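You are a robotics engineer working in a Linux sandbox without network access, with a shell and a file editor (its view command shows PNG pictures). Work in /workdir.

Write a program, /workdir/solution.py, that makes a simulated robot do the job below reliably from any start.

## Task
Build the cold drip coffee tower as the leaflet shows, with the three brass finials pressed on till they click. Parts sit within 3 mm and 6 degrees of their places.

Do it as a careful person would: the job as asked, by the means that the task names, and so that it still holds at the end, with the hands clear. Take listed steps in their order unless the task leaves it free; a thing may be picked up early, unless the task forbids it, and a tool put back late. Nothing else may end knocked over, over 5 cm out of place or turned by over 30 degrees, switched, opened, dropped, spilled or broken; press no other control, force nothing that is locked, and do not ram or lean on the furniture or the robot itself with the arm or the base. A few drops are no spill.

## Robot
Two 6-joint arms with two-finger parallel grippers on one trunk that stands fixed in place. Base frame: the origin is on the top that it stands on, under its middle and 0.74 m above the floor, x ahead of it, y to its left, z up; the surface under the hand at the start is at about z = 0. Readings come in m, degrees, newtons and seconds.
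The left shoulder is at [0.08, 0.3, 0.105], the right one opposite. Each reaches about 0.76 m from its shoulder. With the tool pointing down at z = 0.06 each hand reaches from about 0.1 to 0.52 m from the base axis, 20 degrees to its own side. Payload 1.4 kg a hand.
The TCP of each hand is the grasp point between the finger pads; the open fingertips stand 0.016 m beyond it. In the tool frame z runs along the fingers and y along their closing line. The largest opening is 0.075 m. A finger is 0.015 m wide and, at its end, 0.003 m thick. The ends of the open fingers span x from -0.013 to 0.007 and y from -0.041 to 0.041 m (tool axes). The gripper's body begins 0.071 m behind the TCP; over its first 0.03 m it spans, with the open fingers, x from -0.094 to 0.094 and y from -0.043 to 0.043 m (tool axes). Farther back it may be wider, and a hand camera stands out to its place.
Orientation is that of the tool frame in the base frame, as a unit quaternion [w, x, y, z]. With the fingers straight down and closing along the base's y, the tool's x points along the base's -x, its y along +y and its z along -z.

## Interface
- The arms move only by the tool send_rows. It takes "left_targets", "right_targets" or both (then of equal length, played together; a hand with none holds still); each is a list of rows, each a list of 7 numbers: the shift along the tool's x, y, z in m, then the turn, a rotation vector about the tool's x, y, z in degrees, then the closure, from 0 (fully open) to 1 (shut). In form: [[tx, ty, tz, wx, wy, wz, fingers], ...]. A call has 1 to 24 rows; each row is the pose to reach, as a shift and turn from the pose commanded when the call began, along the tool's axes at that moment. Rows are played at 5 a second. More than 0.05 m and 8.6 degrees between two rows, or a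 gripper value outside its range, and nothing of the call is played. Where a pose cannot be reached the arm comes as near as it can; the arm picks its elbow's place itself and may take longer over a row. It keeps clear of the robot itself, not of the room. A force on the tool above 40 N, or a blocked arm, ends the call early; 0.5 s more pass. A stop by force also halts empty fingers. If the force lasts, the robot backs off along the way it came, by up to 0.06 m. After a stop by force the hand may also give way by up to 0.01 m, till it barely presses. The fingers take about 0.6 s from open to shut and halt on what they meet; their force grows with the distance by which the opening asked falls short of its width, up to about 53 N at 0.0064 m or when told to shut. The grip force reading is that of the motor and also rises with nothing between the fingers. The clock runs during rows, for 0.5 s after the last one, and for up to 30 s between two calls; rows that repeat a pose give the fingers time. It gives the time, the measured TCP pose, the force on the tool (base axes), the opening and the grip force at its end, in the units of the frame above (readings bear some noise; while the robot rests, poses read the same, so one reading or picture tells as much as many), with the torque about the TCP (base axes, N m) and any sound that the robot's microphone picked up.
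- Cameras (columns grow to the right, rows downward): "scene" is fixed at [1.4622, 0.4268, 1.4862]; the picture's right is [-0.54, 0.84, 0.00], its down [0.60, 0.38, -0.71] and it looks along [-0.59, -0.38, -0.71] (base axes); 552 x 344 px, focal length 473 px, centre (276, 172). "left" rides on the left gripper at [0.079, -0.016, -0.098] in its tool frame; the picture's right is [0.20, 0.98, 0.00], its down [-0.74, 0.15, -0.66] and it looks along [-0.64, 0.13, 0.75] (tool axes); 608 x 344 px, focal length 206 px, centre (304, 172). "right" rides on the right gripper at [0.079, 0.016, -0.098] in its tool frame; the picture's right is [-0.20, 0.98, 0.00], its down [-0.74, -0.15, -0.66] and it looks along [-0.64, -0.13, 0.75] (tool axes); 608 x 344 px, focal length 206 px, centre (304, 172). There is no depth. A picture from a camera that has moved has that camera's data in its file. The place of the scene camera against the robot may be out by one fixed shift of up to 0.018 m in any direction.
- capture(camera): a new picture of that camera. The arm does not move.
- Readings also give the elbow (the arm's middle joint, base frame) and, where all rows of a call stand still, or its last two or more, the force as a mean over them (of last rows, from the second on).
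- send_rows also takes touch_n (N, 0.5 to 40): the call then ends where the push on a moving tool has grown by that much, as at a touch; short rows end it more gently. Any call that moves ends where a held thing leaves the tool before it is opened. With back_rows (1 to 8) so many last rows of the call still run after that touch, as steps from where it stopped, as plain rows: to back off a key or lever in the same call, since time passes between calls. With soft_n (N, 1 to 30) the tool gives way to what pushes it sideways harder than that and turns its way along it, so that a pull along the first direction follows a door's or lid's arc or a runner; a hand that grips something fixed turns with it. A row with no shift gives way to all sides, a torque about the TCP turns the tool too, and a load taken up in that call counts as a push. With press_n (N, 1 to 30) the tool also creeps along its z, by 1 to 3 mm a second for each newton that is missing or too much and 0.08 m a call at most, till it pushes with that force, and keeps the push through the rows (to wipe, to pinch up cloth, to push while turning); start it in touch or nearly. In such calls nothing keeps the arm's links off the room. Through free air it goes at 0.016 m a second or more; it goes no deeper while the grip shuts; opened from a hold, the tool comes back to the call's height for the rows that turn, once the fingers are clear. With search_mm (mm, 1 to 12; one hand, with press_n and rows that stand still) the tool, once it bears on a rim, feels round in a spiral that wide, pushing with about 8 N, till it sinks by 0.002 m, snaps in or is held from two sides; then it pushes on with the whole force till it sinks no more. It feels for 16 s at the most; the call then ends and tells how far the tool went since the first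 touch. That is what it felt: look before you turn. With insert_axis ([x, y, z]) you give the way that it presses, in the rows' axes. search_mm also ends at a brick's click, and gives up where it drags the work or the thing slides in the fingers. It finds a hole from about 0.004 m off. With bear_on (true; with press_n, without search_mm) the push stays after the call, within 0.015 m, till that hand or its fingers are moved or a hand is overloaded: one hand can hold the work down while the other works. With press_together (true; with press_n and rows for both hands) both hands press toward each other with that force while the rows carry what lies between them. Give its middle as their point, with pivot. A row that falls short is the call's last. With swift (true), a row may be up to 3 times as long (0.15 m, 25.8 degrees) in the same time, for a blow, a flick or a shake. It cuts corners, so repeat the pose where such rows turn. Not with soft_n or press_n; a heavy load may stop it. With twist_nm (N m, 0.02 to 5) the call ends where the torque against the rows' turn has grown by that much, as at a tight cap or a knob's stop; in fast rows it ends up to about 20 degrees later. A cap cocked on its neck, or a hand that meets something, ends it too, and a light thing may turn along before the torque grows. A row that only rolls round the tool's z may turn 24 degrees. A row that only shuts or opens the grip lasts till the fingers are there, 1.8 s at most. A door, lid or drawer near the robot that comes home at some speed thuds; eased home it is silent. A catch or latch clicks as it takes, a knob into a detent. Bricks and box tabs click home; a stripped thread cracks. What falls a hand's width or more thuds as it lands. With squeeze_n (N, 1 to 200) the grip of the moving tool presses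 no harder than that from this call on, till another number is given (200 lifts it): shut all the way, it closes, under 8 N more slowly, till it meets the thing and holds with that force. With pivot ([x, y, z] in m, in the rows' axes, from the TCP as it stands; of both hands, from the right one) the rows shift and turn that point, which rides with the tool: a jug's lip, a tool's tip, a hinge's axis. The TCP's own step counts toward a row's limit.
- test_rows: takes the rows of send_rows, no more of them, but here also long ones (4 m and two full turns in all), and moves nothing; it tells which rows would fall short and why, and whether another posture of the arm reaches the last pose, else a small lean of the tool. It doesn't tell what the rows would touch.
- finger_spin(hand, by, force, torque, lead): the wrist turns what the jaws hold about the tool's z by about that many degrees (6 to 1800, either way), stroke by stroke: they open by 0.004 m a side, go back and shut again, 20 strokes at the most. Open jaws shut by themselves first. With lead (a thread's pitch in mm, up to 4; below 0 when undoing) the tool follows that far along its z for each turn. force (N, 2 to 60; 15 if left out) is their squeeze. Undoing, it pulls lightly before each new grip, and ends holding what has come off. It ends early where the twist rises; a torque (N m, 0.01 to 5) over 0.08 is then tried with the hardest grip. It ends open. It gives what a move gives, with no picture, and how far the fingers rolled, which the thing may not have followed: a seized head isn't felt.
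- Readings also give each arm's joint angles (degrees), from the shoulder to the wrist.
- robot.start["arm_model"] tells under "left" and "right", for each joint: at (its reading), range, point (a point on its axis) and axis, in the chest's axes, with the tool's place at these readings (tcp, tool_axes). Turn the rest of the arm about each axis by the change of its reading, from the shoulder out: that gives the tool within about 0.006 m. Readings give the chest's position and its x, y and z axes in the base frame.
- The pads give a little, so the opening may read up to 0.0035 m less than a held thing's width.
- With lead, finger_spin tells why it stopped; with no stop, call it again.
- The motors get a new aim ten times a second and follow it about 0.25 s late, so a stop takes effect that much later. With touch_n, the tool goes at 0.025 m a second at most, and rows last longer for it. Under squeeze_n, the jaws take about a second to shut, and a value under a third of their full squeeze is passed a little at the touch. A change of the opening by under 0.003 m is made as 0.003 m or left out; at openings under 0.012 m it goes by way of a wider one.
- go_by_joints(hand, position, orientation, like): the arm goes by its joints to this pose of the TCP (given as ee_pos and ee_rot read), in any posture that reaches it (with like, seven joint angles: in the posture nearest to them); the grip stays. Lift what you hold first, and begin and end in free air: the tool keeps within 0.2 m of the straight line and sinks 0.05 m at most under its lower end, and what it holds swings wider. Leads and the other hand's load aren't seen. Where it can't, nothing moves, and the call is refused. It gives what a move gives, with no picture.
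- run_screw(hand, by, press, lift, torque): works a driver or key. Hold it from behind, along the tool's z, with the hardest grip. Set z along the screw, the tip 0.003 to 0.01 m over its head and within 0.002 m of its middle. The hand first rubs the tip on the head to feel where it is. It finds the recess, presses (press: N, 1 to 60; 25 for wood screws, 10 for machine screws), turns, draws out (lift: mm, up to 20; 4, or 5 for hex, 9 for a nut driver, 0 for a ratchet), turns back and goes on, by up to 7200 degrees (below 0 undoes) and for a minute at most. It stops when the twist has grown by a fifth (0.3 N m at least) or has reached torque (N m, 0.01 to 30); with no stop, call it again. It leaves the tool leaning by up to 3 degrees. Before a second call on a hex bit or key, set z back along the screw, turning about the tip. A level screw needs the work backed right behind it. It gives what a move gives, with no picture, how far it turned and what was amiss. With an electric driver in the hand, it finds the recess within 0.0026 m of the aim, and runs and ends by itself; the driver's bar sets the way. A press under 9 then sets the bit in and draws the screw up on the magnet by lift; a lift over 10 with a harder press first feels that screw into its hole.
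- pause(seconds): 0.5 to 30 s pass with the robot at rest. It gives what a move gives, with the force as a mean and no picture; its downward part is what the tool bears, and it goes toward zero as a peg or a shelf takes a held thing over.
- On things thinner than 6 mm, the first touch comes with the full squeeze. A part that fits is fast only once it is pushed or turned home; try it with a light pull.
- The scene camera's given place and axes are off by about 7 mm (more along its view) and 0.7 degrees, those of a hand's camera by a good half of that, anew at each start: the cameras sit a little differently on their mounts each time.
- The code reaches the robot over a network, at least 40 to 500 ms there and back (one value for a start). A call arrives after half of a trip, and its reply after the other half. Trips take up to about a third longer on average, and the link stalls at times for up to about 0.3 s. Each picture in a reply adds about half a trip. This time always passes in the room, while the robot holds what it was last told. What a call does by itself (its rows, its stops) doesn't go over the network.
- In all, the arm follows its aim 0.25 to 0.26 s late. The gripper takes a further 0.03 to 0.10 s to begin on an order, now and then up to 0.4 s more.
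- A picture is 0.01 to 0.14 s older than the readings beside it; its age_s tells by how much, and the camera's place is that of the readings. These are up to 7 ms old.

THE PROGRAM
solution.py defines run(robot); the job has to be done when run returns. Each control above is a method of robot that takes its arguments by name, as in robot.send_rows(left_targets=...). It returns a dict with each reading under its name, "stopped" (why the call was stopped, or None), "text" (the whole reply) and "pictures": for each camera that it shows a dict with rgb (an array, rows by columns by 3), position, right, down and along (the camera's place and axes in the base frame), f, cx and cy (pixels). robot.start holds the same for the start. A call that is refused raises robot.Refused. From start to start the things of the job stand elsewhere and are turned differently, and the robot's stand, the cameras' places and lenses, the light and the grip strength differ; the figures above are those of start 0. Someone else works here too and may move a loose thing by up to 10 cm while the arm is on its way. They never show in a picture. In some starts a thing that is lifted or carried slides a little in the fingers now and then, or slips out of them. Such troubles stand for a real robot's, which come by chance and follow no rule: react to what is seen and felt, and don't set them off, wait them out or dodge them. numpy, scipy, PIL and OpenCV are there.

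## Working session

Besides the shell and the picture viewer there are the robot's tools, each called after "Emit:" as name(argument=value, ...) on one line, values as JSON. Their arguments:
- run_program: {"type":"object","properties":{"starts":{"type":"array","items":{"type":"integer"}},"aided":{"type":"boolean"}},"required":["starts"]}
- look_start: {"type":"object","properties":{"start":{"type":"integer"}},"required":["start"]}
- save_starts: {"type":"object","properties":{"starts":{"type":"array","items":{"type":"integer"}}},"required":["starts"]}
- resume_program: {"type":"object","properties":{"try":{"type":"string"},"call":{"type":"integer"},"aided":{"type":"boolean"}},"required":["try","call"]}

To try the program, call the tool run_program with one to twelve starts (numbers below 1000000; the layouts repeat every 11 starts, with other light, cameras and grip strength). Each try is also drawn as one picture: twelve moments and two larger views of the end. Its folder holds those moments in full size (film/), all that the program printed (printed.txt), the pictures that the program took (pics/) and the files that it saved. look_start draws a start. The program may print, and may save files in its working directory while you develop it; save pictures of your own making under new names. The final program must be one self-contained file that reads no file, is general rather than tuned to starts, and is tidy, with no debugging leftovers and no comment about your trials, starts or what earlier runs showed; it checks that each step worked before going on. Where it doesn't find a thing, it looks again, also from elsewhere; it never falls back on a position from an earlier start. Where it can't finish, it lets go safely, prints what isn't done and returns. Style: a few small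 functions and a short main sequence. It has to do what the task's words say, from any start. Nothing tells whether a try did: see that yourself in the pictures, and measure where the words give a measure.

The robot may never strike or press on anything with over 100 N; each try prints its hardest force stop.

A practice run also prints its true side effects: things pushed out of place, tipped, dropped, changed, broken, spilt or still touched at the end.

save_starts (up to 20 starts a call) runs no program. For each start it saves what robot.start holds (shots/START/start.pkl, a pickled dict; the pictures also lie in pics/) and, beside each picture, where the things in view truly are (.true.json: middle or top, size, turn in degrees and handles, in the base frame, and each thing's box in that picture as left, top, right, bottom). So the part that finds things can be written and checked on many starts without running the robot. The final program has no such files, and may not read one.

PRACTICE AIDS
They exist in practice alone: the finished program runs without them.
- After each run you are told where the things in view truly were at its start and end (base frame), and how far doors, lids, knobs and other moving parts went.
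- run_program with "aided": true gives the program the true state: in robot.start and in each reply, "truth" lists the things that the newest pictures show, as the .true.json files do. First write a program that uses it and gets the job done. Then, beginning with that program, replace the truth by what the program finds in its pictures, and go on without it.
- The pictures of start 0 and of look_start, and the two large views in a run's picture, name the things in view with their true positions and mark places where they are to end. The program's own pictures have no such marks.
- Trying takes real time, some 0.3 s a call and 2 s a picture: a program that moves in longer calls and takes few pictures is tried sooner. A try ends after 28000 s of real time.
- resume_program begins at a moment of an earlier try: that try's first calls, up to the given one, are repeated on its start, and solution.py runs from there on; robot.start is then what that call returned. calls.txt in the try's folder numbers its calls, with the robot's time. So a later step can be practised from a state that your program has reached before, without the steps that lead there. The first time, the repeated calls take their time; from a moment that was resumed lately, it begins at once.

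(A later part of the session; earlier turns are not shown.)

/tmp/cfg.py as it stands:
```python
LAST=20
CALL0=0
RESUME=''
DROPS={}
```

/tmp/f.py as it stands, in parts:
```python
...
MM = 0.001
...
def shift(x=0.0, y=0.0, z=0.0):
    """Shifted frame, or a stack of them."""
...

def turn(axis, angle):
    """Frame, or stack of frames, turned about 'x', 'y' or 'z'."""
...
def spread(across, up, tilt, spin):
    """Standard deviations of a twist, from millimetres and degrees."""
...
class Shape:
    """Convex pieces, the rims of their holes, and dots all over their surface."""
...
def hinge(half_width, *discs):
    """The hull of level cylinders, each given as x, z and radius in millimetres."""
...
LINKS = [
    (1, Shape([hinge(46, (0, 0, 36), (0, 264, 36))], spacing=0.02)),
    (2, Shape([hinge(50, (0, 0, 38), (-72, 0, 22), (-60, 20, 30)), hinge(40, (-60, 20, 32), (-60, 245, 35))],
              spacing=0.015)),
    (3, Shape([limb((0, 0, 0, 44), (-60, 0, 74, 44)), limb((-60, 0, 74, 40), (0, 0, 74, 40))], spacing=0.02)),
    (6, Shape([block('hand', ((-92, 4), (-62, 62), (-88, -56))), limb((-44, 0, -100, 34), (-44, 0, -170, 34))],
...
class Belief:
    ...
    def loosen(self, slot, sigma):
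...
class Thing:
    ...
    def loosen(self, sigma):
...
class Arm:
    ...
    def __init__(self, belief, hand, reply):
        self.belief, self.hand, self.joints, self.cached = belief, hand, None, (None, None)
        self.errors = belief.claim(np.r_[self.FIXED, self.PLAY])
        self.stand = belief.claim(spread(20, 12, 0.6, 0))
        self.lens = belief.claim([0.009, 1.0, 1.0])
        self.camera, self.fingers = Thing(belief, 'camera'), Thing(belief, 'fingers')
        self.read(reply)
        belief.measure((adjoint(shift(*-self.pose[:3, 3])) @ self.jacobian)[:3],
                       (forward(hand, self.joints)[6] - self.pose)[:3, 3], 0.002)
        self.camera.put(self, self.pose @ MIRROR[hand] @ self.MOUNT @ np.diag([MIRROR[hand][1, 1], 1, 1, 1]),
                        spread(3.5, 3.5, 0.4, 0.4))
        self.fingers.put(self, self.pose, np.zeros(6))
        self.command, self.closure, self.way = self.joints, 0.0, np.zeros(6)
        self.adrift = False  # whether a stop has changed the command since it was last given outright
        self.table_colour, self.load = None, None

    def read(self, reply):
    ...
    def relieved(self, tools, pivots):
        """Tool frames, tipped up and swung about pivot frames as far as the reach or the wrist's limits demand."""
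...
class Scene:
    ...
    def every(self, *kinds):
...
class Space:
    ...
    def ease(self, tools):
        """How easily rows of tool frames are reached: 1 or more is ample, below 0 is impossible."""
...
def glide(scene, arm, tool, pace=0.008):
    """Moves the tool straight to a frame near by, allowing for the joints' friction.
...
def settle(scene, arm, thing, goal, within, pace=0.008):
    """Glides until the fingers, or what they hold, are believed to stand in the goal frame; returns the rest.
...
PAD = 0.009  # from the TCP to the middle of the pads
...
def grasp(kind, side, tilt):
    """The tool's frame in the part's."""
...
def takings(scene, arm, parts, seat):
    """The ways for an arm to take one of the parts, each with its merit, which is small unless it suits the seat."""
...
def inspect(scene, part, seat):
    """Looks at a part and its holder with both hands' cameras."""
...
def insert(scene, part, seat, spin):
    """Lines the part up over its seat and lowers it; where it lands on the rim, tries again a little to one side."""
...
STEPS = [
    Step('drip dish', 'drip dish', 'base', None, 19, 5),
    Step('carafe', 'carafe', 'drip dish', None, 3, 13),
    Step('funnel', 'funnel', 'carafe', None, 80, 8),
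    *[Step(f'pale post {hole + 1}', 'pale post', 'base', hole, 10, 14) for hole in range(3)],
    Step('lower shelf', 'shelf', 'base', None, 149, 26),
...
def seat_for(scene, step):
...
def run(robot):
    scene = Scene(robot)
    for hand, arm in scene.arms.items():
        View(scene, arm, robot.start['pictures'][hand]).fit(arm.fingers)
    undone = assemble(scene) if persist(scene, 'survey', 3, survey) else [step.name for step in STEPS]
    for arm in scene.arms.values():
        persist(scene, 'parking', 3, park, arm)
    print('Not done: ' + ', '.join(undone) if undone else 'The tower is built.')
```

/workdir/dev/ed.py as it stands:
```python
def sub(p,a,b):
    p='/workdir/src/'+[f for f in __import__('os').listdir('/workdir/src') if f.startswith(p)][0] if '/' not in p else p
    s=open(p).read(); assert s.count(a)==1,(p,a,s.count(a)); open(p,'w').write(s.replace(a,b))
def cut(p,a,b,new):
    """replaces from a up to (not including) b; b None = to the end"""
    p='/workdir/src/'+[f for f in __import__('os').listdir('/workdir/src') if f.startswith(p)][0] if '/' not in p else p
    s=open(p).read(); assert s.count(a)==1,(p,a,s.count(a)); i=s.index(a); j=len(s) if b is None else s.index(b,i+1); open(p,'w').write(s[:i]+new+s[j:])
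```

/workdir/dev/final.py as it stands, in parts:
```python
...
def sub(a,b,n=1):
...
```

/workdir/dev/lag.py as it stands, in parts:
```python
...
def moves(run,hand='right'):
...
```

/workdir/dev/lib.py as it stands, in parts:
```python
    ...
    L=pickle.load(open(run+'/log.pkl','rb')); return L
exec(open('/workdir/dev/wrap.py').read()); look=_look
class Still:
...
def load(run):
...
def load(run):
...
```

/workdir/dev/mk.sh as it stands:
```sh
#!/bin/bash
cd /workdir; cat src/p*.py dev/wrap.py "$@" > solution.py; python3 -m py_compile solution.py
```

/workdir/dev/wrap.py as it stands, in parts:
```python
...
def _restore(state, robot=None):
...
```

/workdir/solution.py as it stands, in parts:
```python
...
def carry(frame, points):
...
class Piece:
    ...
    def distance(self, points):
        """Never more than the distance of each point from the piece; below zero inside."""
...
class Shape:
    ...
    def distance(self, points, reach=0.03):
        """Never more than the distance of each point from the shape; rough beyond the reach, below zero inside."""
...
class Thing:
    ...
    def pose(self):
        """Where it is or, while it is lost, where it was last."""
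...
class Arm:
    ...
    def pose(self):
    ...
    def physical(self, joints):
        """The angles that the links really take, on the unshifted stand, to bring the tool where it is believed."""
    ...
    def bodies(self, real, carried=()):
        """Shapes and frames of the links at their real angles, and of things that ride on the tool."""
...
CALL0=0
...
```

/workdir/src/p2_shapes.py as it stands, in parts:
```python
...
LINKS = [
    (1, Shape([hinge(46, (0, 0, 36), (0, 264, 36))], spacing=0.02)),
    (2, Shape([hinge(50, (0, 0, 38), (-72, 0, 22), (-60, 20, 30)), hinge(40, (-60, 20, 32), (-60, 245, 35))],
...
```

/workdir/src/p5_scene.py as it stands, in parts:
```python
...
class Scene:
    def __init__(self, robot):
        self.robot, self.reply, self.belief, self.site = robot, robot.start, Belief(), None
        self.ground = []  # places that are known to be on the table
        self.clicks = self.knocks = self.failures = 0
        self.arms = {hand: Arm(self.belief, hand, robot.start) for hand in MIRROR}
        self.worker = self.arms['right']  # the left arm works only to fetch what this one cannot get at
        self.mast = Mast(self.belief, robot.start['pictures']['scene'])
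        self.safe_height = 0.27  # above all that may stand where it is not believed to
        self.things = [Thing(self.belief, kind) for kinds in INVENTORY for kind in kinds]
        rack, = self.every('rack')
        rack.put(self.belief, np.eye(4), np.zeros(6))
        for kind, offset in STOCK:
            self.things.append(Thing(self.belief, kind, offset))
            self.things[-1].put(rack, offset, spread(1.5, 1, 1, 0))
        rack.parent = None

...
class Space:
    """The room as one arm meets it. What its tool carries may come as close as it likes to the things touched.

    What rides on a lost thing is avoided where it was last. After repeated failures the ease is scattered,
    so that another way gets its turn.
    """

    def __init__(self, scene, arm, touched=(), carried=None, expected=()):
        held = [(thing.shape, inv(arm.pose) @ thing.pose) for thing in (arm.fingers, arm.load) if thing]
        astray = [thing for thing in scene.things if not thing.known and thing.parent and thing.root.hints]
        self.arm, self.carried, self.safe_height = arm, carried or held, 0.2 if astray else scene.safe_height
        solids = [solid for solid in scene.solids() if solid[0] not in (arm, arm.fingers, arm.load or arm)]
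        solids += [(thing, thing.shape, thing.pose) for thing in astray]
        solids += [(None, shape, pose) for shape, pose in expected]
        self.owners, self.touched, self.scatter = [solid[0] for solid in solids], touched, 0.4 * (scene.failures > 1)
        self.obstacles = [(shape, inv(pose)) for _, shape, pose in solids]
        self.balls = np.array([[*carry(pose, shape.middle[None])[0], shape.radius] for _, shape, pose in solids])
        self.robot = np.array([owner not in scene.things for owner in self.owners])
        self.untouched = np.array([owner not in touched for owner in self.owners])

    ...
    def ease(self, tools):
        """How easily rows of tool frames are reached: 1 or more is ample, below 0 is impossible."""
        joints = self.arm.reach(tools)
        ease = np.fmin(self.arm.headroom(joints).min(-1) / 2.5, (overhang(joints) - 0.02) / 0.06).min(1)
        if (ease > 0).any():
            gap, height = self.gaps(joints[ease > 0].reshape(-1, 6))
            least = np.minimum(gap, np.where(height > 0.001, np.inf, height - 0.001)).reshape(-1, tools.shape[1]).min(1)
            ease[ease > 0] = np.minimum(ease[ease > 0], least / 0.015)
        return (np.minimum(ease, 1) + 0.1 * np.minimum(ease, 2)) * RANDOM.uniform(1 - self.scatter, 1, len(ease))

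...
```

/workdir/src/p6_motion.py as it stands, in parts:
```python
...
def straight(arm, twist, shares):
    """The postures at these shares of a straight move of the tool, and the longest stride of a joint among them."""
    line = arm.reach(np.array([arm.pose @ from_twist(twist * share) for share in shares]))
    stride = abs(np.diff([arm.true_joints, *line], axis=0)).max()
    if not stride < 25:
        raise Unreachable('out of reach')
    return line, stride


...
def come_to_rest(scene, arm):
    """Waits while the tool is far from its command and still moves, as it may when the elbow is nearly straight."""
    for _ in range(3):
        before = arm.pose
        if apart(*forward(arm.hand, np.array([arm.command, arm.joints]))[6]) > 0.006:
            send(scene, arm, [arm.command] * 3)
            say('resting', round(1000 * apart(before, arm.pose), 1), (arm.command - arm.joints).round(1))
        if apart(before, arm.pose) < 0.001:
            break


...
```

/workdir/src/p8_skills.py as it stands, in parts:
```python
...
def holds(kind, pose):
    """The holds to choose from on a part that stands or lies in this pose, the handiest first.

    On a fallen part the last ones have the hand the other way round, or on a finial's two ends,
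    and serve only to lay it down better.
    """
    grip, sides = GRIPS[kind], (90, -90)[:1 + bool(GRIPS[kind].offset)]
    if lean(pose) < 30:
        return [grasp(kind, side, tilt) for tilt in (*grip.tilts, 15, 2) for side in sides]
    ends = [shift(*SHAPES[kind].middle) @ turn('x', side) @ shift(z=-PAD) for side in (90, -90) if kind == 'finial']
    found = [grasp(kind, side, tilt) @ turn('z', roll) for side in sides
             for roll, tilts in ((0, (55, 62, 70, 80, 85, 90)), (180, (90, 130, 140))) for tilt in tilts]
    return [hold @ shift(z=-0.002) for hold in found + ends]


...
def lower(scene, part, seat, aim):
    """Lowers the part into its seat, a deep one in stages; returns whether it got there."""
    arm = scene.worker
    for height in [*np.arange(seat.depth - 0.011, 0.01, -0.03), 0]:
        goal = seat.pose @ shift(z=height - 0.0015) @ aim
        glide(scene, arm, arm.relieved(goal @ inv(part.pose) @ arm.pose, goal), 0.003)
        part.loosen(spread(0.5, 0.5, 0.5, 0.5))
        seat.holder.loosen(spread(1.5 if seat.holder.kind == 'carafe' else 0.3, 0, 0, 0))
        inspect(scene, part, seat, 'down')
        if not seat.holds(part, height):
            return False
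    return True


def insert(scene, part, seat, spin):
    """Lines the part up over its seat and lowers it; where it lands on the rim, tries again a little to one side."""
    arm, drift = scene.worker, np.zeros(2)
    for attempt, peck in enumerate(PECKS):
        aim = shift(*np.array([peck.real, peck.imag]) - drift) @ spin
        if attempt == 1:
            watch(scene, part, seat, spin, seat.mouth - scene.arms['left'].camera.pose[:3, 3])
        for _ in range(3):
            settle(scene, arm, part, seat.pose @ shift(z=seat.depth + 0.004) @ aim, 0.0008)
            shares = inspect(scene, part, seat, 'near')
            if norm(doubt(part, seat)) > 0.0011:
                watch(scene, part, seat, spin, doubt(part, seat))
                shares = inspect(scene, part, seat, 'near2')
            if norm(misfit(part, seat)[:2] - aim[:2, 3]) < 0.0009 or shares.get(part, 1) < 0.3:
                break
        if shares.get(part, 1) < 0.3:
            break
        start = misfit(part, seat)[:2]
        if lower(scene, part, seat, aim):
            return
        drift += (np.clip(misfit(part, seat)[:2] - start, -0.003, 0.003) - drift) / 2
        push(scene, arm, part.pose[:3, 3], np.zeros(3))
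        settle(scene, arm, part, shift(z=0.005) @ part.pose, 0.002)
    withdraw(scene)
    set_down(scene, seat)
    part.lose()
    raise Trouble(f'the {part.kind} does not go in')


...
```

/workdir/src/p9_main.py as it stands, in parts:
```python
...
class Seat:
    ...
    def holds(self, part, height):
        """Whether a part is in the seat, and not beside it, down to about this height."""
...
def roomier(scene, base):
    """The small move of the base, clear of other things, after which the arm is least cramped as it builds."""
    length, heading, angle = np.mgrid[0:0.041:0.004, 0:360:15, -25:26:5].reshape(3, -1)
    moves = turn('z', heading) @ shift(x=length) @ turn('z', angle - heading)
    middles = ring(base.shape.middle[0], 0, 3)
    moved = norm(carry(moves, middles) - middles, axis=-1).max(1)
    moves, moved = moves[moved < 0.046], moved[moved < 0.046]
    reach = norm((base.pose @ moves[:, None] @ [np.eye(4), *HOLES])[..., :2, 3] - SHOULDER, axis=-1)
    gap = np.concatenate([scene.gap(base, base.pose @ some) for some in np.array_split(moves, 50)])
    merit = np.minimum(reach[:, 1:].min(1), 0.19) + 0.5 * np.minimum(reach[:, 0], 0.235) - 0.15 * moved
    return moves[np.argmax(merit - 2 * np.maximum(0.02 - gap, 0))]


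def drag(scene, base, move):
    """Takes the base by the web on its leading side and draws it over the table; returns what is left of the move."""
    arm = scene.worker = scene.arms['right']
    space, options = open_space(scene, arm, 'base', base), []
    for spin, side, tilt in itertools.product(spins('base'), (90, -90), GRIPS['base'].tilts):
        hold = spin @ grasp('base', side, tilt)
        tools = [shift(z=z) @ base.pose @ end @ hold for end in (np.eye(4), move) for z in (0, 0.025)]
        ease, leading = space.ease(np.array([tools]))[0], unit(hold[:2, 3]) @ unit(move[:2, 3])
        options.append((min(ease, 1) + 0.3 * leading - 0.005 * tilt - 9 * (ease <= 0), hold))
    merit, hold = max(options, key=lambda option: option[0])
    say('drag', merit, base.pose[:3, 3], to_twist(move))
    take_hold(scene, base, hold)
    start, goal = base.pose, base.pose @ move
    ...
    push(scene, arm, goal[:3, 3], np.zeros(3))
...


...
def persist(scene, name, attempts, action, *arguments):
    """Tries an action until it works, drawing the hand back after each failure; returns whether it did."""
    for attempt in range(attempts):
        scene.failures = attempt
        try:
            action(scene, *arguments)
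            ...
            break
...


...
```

```bash
cd /workdir; cat > /tmp/e1.py <<'E'
exec(open('/workdir/dev/ed.py').read())
sub('p2',"(1, Shape([hinge(46, (0, 0, 36), (0, 264, 36))], spacing=0.02)),","(1, Shape([hinge(60, (0, 0, 48)), hinge(46, (0, 0, 36), (0, 264, 36))], spacing=0.02)),")
sub('p8','''    On a fallen part the last ones have the hand the other way round, or on a finial's two ends,
    and serve only to lay it down better.
''','''    The needle may also be taken deep between the fingers, which brings the wrist closer to the tower.
    On a fallen part the last ones have the hand the other way round, or on a finial's two ends,
    and serve only to lay it down better.
''')
sub('p8','''        return [grasp(kind, side, tilt) for tilt in (*grip.tilts, 15, 2) for side in sides]
''','''        deep = [shift(z=MM) @ grasp(kind, 90, 84) @ shift(z=PAD)] * (kind == 'needle')
        return [grasp(kind, side, tilt) for tilt in (*grip.tilts, 15, 2) for side in sides] + deep
''')
sub('p8','''    """Lowers the part into its seat, a deep one in stages; returns whether it got there."""''',
'''    """Lowers the part into its seat, a deep one in stages, which are repeated if need be once it is well inside.

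    Returns whether it got there.
    """''')
sub('p8','''        goal = seat.pose @ shift(z=height - 0.0015) @ aim
        glide(scene, arm, arm.relieved(goal @ inv(part.pose) @ arm.pose, goal), 0.003)
        part.loosen(spread(0.5, 0.5, 0.5, 0.5))
        seat.holder.loosen(spread(1.5 if seat.holder.kind == 'carafe' else 0.3, 0, 0, 0))
        inspect(scene, part, seat, 'down')
        if not seat.holds(part, height):
            return False
''','''        for _ in range(3 if height < seat.depth - 0.03 else 1):
            goal = seat.pose @ shift(z=height - 0.0015) @ aim
            glide(scene, arm, arm.relieved(goal @ inv(part.pose) @ arm.pose, goal), 0.003)
            part.loosen(spread(0.5, 0.5, 0.5, 0.5))
            seat.holder.loosen(spread(1.5 if seat.holder.kind == 'carafe' else 0.3, 0, 0, 0))
            inspect(scene, part, seat, 'down')
            if seat.holds(part, height):
                break
        else:
            return False
''')
sub('p8','''        for _ in range(3):
            settle(scene, arm, part, seat.pose @ shift(z=seat.depth + 0.004) @ aim, 0.0008)''','''        for within in (0.0009, 0.0009, 0.0025, 0.0025, 0.004):
            settle(scene, arm, part, seat.pose @ shift(z=seat.depth + 0.004) @ aim, 0.0008)''')
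sub('p8',"aim[:2, 3]) < 0.0009 or shares","aim[:2, 3]) < within or shares")
sub('p6','''    if not stride < 25:
''','''    if not stride < 25 or norm(twist[3:]) > np.radians(30):
''')
sub('p9',"moves, moved = moves[moved < 0.046], moved[moved < 0.046]","moves, moved = moves[moved < 0.045], moved[moved < 0.045]")
# postures in which a step has failed
sub('p5','''        self.clicks = self.knocks = self.failures = 0
''','''        self.clicks = self.knocks = self.failures = 0
        self.setbacks = []  # each arm and posture in which the present step has gone wrong
''')
sub('p5','''    What rides on a lost thing is avoided where it was last. After repeated failures the ease is scattered,
    so that another way gets its turn.
''','''    What rides on a lost thing is avoided where it was last. Postures in which the step has gone wrong count for
    less, and after repeated failures the ease is scattered, so that another way gets its turn.
''')
sub('p5','''        self.obstacles = [(shape, inv(pose))''','''        self.setbacks = [posture for which, posture in scene.setbacks if which is arm]
        self.obstacles = [(shape, inv(pose))''')
sub('p5','''        return (np.minimum(ease, 1) + 0.1''','''        for posture in self.setbacks:
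            ease[(abs(joints - posture) < 15).all(-1).any(-1)] *= 0.7
        return (np.minimum(ease, 1) + 0.1''')
sub('p9','''    for attempt in range(attempts):
        scene.failures = attempt
''','''    scene.setbacks = []
    for attempt in range(attempts):
        scene.failures = attempt
''')
sub('p9','''        arm = scene.worker
        arm.loosen(3)
''','''        arm = scene.worker
        scene.setbacks.append((arm, arm.true_joints))
        arm.loosen(3)
''')
E
python3 /tmp/e1.py; cat dev/wrap.py; cat dev/go.py; cat dev/final.py
```

```text
# ======== development wrapper
import pickle as _pickle, time as _time, os as _os, traceback as _tb, sys as _sys
np.set_printoptions(precision=4, suppress=True, linewidth=200)
DEV = {'n': 0, 'log': [], 'scene': None, 'truth': None, 't0': _time.time(), 'snap': True, 'time_s': 0, 'fits': []}
class _Proxy:
    def __init__(s, robot):
        s.robot, s.start, s.Refused = robot, robot.start, robot.Refused
        DEV['truth'] = robot.start.get('truth'); DEV['log'].append(('start', {}, robot.start))
    def __getattr__(s, name):
        def call(**kw):
            r = getattr(s.robot, name)(**kw); DEV['n'] += 1
            DEV['time_s'] = r.get('time_s', DEV['time_s'])
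            if r.get('truth'): DEV['truth'] = r['truth']
            q = dict(r); q['pictures'] = {c: {k: v for k, v in p.items() if k != 'rgb'} for c, p in (r.get('pictures') or {}).items()}
            DEV['log'].append((name, kw, q))
            if r.get('stopped'): say('STOPPED', r['stopped'])
            for line in r.get('text', '').split('\n'):
                if 'heard' in line or 'short' in line: say('TEXT', line)
            return r
        return call
def say(*a):
    with open('say.txt', 'a') as f: print(f"[{DEV['n']} {DEV['time_s']:.0f}s {_time.time()-DEV['t0']:.0f}r]", *a, file=f)
def _state(scene):
    own = [t for a in scene.arms.values() for t in (a.camera, a.fingers)]
    objs = [scene.belief] + list(scene.arms.values()) + own + scene.things + [scene.mast.camera, scene.mast]
    ref = lambda v: ('@', objs.index(v)) if isinstance(v, (Thing, Arm, Belief, Mast)) else v
    dump = lambda o: {k: ref(v) for k, v in o.__dict__.items() if k not in ('shape', 'cached', 'robot', 'reply', 'arms', 'things')}
    return [dump(o) for o in objs + [scene]]
def _restore(state, robot=None):
    scene = Scene.__new__(Scene)
    objs = [Belief.__new__(Belief)] + [Arm.__new__(Arm) for _ in range(2)] + [Thing.__new__(Thing) for _ in range(len(state) - 4)]
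    mast = 'mast' in state[-1]
    if mast: objs[-1] = Mast.__new__(Mast)
    for o, d in zip(objs + [scene], state):
        o.__dict__.update({k: objs[v[1]] if isinstance(v, tuple) and len(v) == 2 and isinstance(v[0], str) and v[0] == '@' else v for k, v in d.items()})
    if mast: objs = objs[:-2]
    for t in objs[3:]: t.shape = SHAPES.get(t.kind); t.__dict__.setdefault('hints', []); t.__dict__.setdefault('unseen', 0)
    scene.__dict__.setdefault('site', None); scene.__dict__.setdefault('failures', 0)
    for a in objs[1:3]: a.cached = (None, None); a.__dict__.setdefault('adrift', False); a.fingers.shape = jaws(round(a.opening, 4)); a.reply = {a.hand + '_joint angles': np.insert(a.joints, 2, 0), a.hand + '_opening': a.opening}
    scene.reply = {**objs[1].reply, **objs[2].reply}
    scene.robot, scene.arms, scene.things = robot, {a.hand: a for a in objs[1:3]}, objs[7:]
    scene.__dict__.setdefault('worker', scene.arms['right']); scene.belief.cov = scene.belief.cov.astype(float); scene.__dict__.setdefault('clicks', 0); scene.__dict__.setdefault('knocks', 0)
    scene.__dict__.setdefault('ground', [t.pose[:2, 3] for t in scene.things if t.known and t.root is t and t.kind != 'leaflet'])
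    return scene
def snapshot(scene, name):
    _os.makedirs('snap', exist_ok=True); _pickle.dump(_state(scene), open(f'snap/{name}.pkl', 'wb'))
_look = look
def look(scene, arm):
    view = _look(scene, arm); DEV['scene'] = scene
    if DEV['snap']: snapshot(scene, f"{DEV['n']:03d}_{arm.hand}")
    return view
def truths():
    T = DEV['truth'] or []; return T['things'] if isinstance(T, dict) else T
def finish():
    _pickle.dump(DEV['log'], open('log.pkl', 'wb')); print('cpu', round(_time.process_time()), 'real', round(_time.time() - DEV['t0']))
"""python3 dev/go.py LAST [run step]: builds solution.py for the truth-started test, optionally resumed"""
import sys,glob,base64,zlib,os
os.chdir('/workdir'); last=int(sys.argv[1]); res,call='',0
if len(sys.argv)>2:
    f=glob.glob(f'runs/{sys.argv[2]}/snap/step{int(sys.argv[3]):02d}_*.pkl')[0]; call=int(f.split('_')[-1][:-4])
    res=base64.b64encode(zlib.compress(open(f,'rb').read())).decode(); print('resume',sys.argv[2],'call',call)
open('/tmp/cfg.py','w').write(f'LAST={last}\nCALL0={call}\nRESUME={res!r}\nDROPS={os.environ.get("DROPS","{}")}\n')
os.system('dev/mk.sh /tmp/cfg.py dev/s2.py '+os.environ.get('EXTRA',''))
"""python3 dev/final.py [out]: builds the finished program from src without the development hooks"""
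import glob,re,sys,ast,os,builtins
os.chdir('/workdir')
s=''.join(open(f).read() for f in sorted(glob.glob('src/p*.py')))
s='\n'.join(l for l in s.split('\n') if not l.strip().startswith('say(') and not l.endswith('# DEV'))
def sub(a,b,n=1):
    global s
    assert s.count(a)==n,(a,s.count(a)); s=s.replace(a,b)
sub("def inspect(scene, part, seat, tag=''):","def inspect(scene, part, seat):")
s=re.sub(r"inspect\(scene, part, seat, '\w+'\)","inspect(scene, part, seat)",s)
s,n=re.subn(r"    shares, right = observe\(scene, seat.holder, scene.arms.values\(\), part=part\), scene.worker\n    rel = .*\n    return shares\n","    return observe(scene, seat.holder, scene.arms.values(), part=part)\n",s); assert n==1
sub("    shares = observe(scene, part)\n","    observe(scene, part)\n",2)
sub("    shares = observe(scene, base)\n","    observe(scene, base)\n")
sub(", 180 - lean(hold), picking, placing\n","\n")
sub("part, spin, hold, *info = max","part, spin, hold = max")
sub(", inv(part.pose) @ tool, tilt, force, ease))",", inv(part.pose) @ tool))")
sub("reply = push(scene, arm, part.pose[:3, 3], [0, 0, -force])","push(scene, arm, part.pose[:3, 3], [0, 0, -force])")
sub("    merit, hold = max(options, key=lambda option: option[0])\n","    _, hold = max(options, key=lambda option: option[0])\n")
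assert not re.search(r'\bsay\b|DEV|_tb|\btag\b',s)
tree=ast.parse(s)
top={n.name for n in tree.body if isinstance(n,(ast.FunctionDef,ast.ClassDef))}|{t.id for n in tree.body if isinstance(n,ast.Assign) for x in n.targets for t in ast.walk(x) if isinstance(t,ast.Name)}|{(a.asname or a.name) for n in tree.body if isinstance(n,(ast.Import,ast.ImportFrom)) for a in n.names}
used={n.id for n in ast.walk(tree) if isinstance(n,ast.Name) and isinstance(n.ctx,ast.Load)}
print('unused top',top-used-{'run'})
attrs={n.attr for n in ast.walk(tree) if isinstance(n,ast.Attribute) and isinstance(n.ctx,ast.Load)}
print('unused attrs',{n.attr for n in ast.walk(tree) if isinstance(n,ast.Attribute) and isinstance(n.ctx,ast.Store)}-attrs,{f.name for c in tree.body if isinstance(c,ast.ClassDef) for f in c.body if isinstance(f,ast.FunctionDef) and f.name!='__init__'}-attrs)
for f in [n for c in tree.body for n in ([c] if isinstance(c,ast.FunctionDef) else c.body if isinstance(c,ast.ClassDef) else []) if isinstance(n,ast.FunctionDef)]:
    st={n.id for n in ast.walk(f) if isinstance(n,ast.Name) and isinstance(n.ctx,ast.Store)}|{a.arg for a in ast.walk(f) if isinstance(a,ast.arg)}|{n.name for n in ast.walk(f) if isinstance(n,(ast.FunctionDef,ast.ExceptHandler)) and n is not f and n.name}
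    ld={n.id for n in ast.walk(f) if isinstance(n,ast.Name) and isinstance(n.ctx,ast.Load)}
    if st-ld-{'_','self'}: print(f.name,'unused',st-ld-{'_','self'})
    if ld-st-top-set(dir(builtins))-{'FIXED','PLAY'}: print(f.name,'undefined',ld-st-top-set(dir(builtins)))
L=s.split('\n'); print(len(L),'lines; over 130:',[i+1 for i,l in enumerate(L) if len(l)>130],'over 120:',sum(len(l)>120 for l in L))
open(sys.argv[1] if len(sys.argv)>1 else 'solution.py','w').write(s)
```

```bash
cd /workdir; cat > /tmp/e2.py <<'E'
exec(open('/workdir/dev/ed.py').read())
sub('p5','''        self.setbacks = []  # each arm and posture in which the present step has gone wrong
''','')
sub('p5','''        self.setbacks = [posture for which, posture in scene.setbacks if which is arm]
''','')
sub('p5',"for posture in self.setbacks:","for posture in self.arm.setbacks:")
sub('p3','''        self.table_colour, self.load = None, None
''','''        self.setbacks = []  # postures in which the present step has gone wrong
        self.table_colour, self.load = None, None
''')
sub('p9','''    scene.setbacks = []
''','''    for arm in scene.arms.values():
        arm.setbacks = []
''')
sub('p9',"scene.setbacks.append((arm, arm.true_joints))","arm.setbacks.append(arm.true_joints)")
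s=open('/workdir/dev/wrap.py').read()
s=s.replace("a.__dict__.setdefault('adrift', False);","a.__dict__.setdefault('adrift', False); a.__dict__.setdefault('setbacks', []);")
open('/workdir/dev/wrap.py','w').write(s)
E
python3 /tmp/e2.py; python3 dev/final.py /tmp/f.py
cat > /tmp/r5.py <<'E'
# does the wider shoulder cost any ease at the steps of earlier runs?
import sys; sys.path.insert(0,'/workdir/dev')
from lib import *
from lib import _restore
import lib
lib.say=lambda *a:None
fat=LINKS[0]; thin=(1,Shape([hinge(46,(0,0,36),(0,264,36))],spacing=0.02))
for run in sys.argv[1:]:
  out=[]
  for f in sorted(glob.glob(f'runs/{run}/snap/step*.pkl')):
    n=int(f.split('step')[-1][:2]); sc=_restore(pickle.load(open(f,'rb'))); a=sc.arms['right']; step=STEPS[n]
    if n>9: continue
    try:
        seat=seat_for(sc,step); parts=[t for t in sc.every(step.kind) if not t.built]
        r=[]
        for l in (thin,fat):
            LINKS[0]=l; o=max(takings(sc,a,parts,seat),key=lambda o:o[0]); r.append((round(o[5]),round(o[6],2),round(o[7],2)))
        if r[0]!=r[1]: out.append(f'{step.name} {r}')
    except Exception as e: out.append(f'{n} {e}')
  print(run,out)
E
export OMP_NUM_THREADS=1; (timeout 500 python3 /tmp/r5.py 072_start166 072_start123 072_start124 072_start125 072_start126 072_start127 > /tmp/a1.txt &  timeout 500 python3 /tmp/r5.py 072_start177 072_start128 072_start129 072_start130 072_start131 072_start132 > /tmp/a2.txt; wait); cat /tmp/a1.txt /tmp/a2.txt | sed 's/np.float64//g'
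```

```text
unused top set()
unused attrs set() set()
2051 lines; over 130: [] over 120: 0
072_start166 ['drip dish [(10, (1.2), (1.15)), (10, (1.2), (1.14))]', '1 max() iterable argument is empty', '2 max() iterable argument is empty', '7 max() iterable argument is empty', '8 max() iterable argument is empty']
072_start123 ['1 max() iterable argument is empty', '2 max() iterable argument is empty', '7 max() iterable argument is empty', '8 max() iterable argument is empty']
072_start124 ['1 max() iterable argument is empty', '2 max() iterable argument is empty', '7 max() iterable argument is empty', '8 max() iterable argument is empty']
072_start125 ['drip dish [(10, (1.19), (1.19)), (10, (1.19), (1.17))]', '1 max() iterable argument is empty', 'funnel [(20, (1.13), (1.2)), (20, (1.1), (1.2))]', '7 max() iterable argument is empty', '8 max() iterable argument is empty']
072_start126 ['drip dish [(10, (1.2), (1.16)), (10, (1.2), (1.15))]', '1 max() iterable argument is empty', 'funnel [(20, (0.83), (1.16)), (0, (0.8), (1.19))]']
072_start127 ['1 max() iterable argument is empty', '2 max() iterable argument is empty', 'pale post 3 [(25, (0.97), (1.18)), (25, (0.97), (1.17))]', 'lower shelf [(25, (1.15), (1.13)), (25, (1.12), (1.13))]', '7 max() iterable argument is empty', '8 max() iterable argument is empty']
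072_start177 ['drip dish [(10, (1.2), (1.15)), (10, (1.2), (1.14))]', '1 max() iterable argument is empty', '2 max() iterable argument is empty', '7 max() iterable argument is empty', '8 max() iterable argument is empty']
072_start128 ['2 max() iterable argument is empty', '7 max() iterable argument is empty', '8 max() iterable argument is empty']
072_start129 ['1 max() iterable argument is empty', 'funnel [(20, (1.06), (1.18)), (10, (0.95), (1.18))]', '7 max() iterable argument is empty', '8 max() iterable argument is empty']
072_start130 ['drip dish [(10, (1.18), (1.17)), (10, (1.18), (1.15))]', '1 max() iterable argument is empty', 'funnel [(0, (1.1), (1.15)), (2, (0.43), (1.2))]', '7 max() iterable argument is empty']
072_start131 ['1 max() iterable argument is empty', '2 max() iterable argument is empty', 'lower shelf [(25, (1.13), (1.14)), (25, (1.1), (1.14))]', '7 max() iterable argument is empty', '8 max() iterable argument is empty']
072_start132 ['1 max() iterable argument is empty', '2 max() iterable argument is empty', 'pale post 3 [(40, (1.12), (1.04)), (32, (1.08), (0.97))]', '8 max() iterable argument is empty', 'spreader [(40, (0.43), (1.12)), (40, (0.43), (1.11))]']
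```

```bash
cd /workdir; cat > /tmp/r6.py <<'E'
import sys; sys.path.insert(0,'/workdir/dev')
from lib import *
from lib import _restore
root=Shape([hinge(60,(0,0,48))])
res=[]
for run in sorted(glob.glob('runs/0[67]*')):
    if not os.path.exists(run+'/log.pkl') or not os.path.exists(run+'/snap'): continue
    import re
    if int(re.search(r'^CALL0=(\d+)',open(run+'/solution.py').read(),re.M).group(1)): continue
    L=pickle.load(open(run+'/log.pkl','rb')); snaps={int(os.path.basename(f)[:-4].split('_')[0]):f for f in glob.glob(run+'/snap/[0-9]*_right.pkl')}
    best=None; a=None
    for c,(name,kw,r) in enumerate(L):
        if 'right_joint angles' not in r: continue
        j=np.array(r['right_joint angles'])[[0,1,3,4,5,6]]
        if j[2]<135 or j[3]<30: continue
        k=[s for s in snaps if s<=c]
        if not k: continue
        try: a=_restore(pickle.load(open(snaps[max(k)],'rb'))).arms['right']
        except Exception: break
        a.read(r); real=a.physical(a.true_joints); b=a.bodies(real,[(a.fingers.shape,np.eye(4))])
        for n in (3,4,5):
            loc=carry(inv(b[0][1])@b[n][1],b[n][0].dots); d=root.distance(loc,1); i=d.argmin()
            if best is None or d[i]<best[0]: best=(d[i],run,c,n,(loc[i]*1000).round(),j,r['right_ft_force'],round(a.pose[2,3],3))
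    if best: res.append(best)
for b in sorted(res,key=lambda b:b[0])[:22]: print(round(b[0]*1000),*b[1:])
E
OMP_NUM_THREADS=1 timeout 550 python3 /tmp/r6.py
```

```text
-4 runs/060_start104 161 4 [ 42. -56.   7.] [ 96.9 -37.6 138.4  58.3  76.1 -44.9] [-0.5, -0.7, -1.0] 0.083
0 runs/070_start144 258 5 [ 45.  48. -10.] [ 48.6 -29.1 144.9  63.4  74.3 -85.3] [0.1, 0.3, 0.6] 0.034
2 runs/072_start126 224 4 [45. 62.  8.] [119.4 -33.3 141.3  56.8  98.9  40.5] [-0.3, 1.5, -1.4] 0.054
5 runs/072_start123 143 3 [ 46. -28. -26.] [ 52.9 -31.9 145.5  59.6  95.   39.1] [0.2, 0.9, 1.0] 0.04
5 runs/072_start130 155 4 [44. 65. 12.] [138.4 -23.3 144.4  58.   91.3  35. ] [-0.4, 0.0, 0.7] 0.027
5 runs/072_start132 224 4 [ 53. -38.   1.] [ 14.1 -44.3 135.   57.6  58.5 -44.1] [-1.7, 1.0, -1.8] 0.125
5 runs/060_start108 151 4 [45. 65. 11.] [138.7 -23.1 144.4  58.   91.2  35.6] [-0.6, -1.7, 1.8] 0.026
6 runs/072_start129 126 4 [ 43.  66. -31.] [ 78.5 -34.5 146.8  52.2 105.   45.4] [0.7, -0.4, 1.5] 0.039
8 runs/070_start118 137 4 [ 48.  68. -26.] [ 79.5 -34.9 145.1  54.9 105.2  47. ] [0.5, 0.5, -1.3] 0.046
8 runs/060_start107 159 4 [ 49.  68. -29.] [ 78.6 -34.7 145.6  53.7 105.   46.1] [-1.1, -0.1, -0.5] 0.045
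14 runs/072_start131 87 4 [ 57.  39. -21.] [ 72.3 -19.5 139.1  39.4  93.    6.3] [0.4, 0.3, 1.2] 0.041
16 runs/060_start106 237 4 [ 56. -17. -32.] [-49.2 -19.9 143.4  32.   78.9 -23.8] [-0.6, -1.7, 0.7] 0.029
17 runs/072_start125 137 4 [ 59.  56. -24.] [ 68.3 -21.5 139.8  40.1  97.2  21.2] [0.4, 0.6, 1.6] 0.039
17 runs/060_start109 110 4 [ 57.  38. -32.] [ 72.3 -18.8 141.8  36.2  92.9   5.9] [0.0, 0.0, 0.6] 0.027
19 runs/072_start128 258 4 [ 59. -15. -32.] [-49.5 -19.4 143.2  31.7  78.7 -24.2] [0.9, 0.7, 0.9] 0.028
21 runs/072_start124 165 4 [ 63.  42. -23.] [ 54.6 -15.7 137.9  41.2  92.    5.8] [0.7, 0.2, 1.4] 0.039
21 runs/072_start166 78 4 [66. 26. 12.] [ -0.7 -18.7 136.8  45.4  90.1   2.3] [-0.4, 0.1, 4.2] 0.041
21 runs/060_start110 272 4 [ 63. -12. -27.] [-52.7 -21.6 142.3  31.8  82.2 -17.8] [0.8, -0.7, -3.9] 0.037
21 runs/071_start111 102 4 [66. 10. 16.] [ -3.  -17.9 135.5  46.   89.   -3.6] [-1.0, 1.3, 1.9] 0.044
23 runs/060_start133 87 4 [68. 15. 14.] [ -1.1 -17.7 136.3  45.3  89.2  -1.9] [-0.5, 0.6, 3.3] 0.04
25 runs/060_start111 106 4 [ 72. -18.   9.] [  1.6 -16.8 135.5  43.7  87.2 -15.2] [0.4, -0.3, 1.3] 0.041
26 runs/060_start105 107 4 [ 66.   3. -31.] [ 56.  -14.4 138.9  33.8  89.   -7.8] [0.2, 0.8, 0.6] 0.028
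```

```bash
cd /workdir; cat dev/show.py; python3 dev/show.py 072_start126 2 1.2 157 164 194 221
```

```text
import sys,glob,os
sys.path.insert(0,'/workdir/dev')
from mont import mont
run=glob.glob('/workdir/runs/'+sys.argv[1])[0]; cols=int(sys.argv[2]); sc=float(sys.argv[3])
files=[f for f in sorted(glob.glob(run+'/pics/*.png'),key=lambda f:int(os.path.basename(f).split('_')[0])) if not os.path.basename(f).startswith('000')]
caps=[int(l.split()[0]) for l in open(run+'/calls.txt') if 'capture' in l]
c0=int((__import__("re").search(r"^CALL0=(\d+)",open(run+"/solution.py").read(),8) or [0,0])[1]); caps=[c for c in caps if c>c0]; d=dict(zip(caps,files[-len(caps):] if c0 else files)); want=[]
for a in sys.argv[4:]:
    if '-' in a: lo,hi=map(int,a.split('-')); want+=[c for c in caps if lo<=c<=hi]
    else: want.append(min(caps,key=lambda c:abs(c-int(a))))
mont([d[c] for c in want],cols,sc,labels=want)
```

View /workdir/v/a.png

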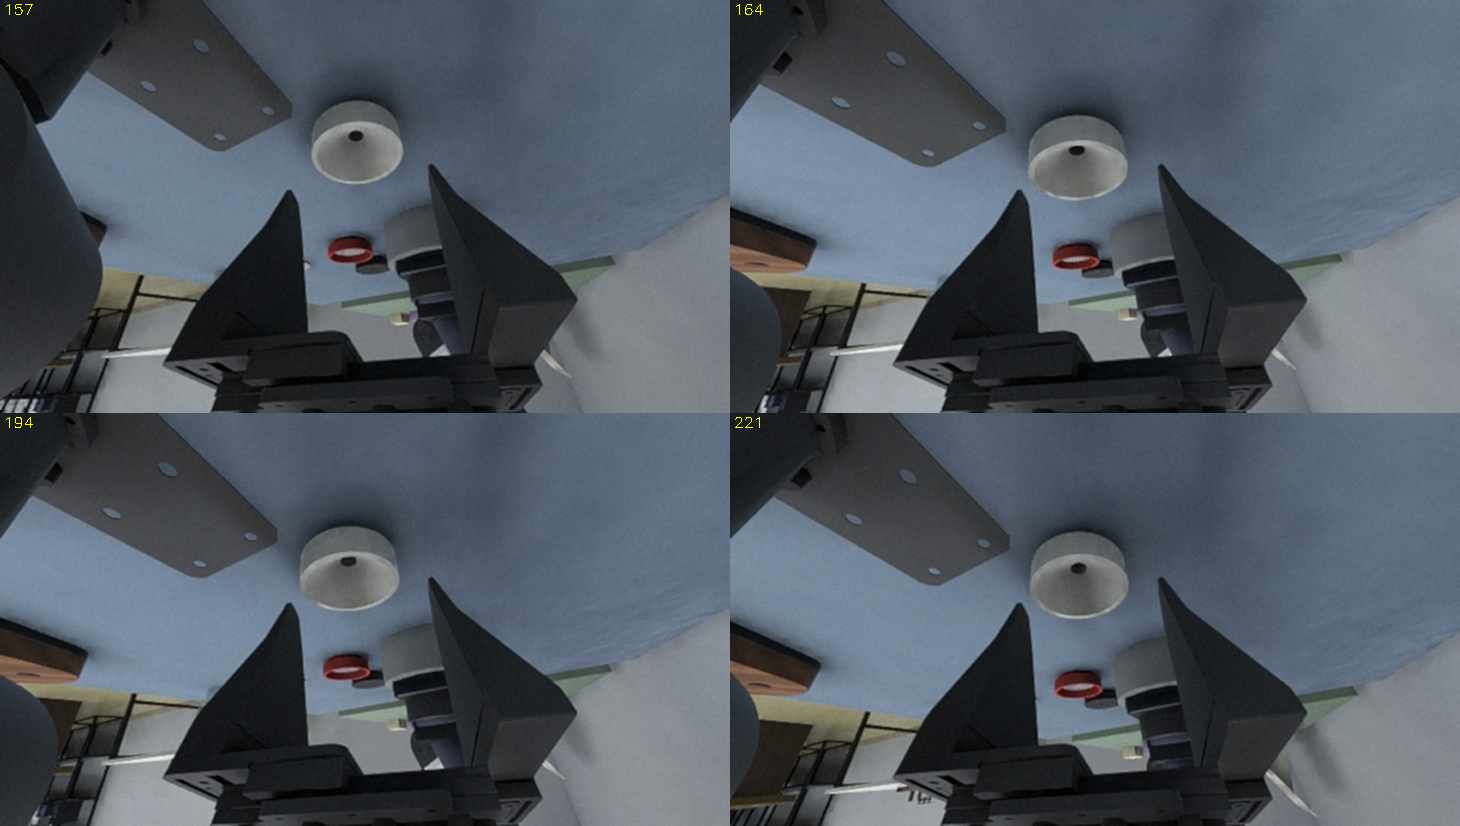

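```bash
cd /workdir; rm -rf /tmp/src_bak17; cp -r src /tmp/src_bak17; python3 dev/go.py 20
```

```text
(no output)
```

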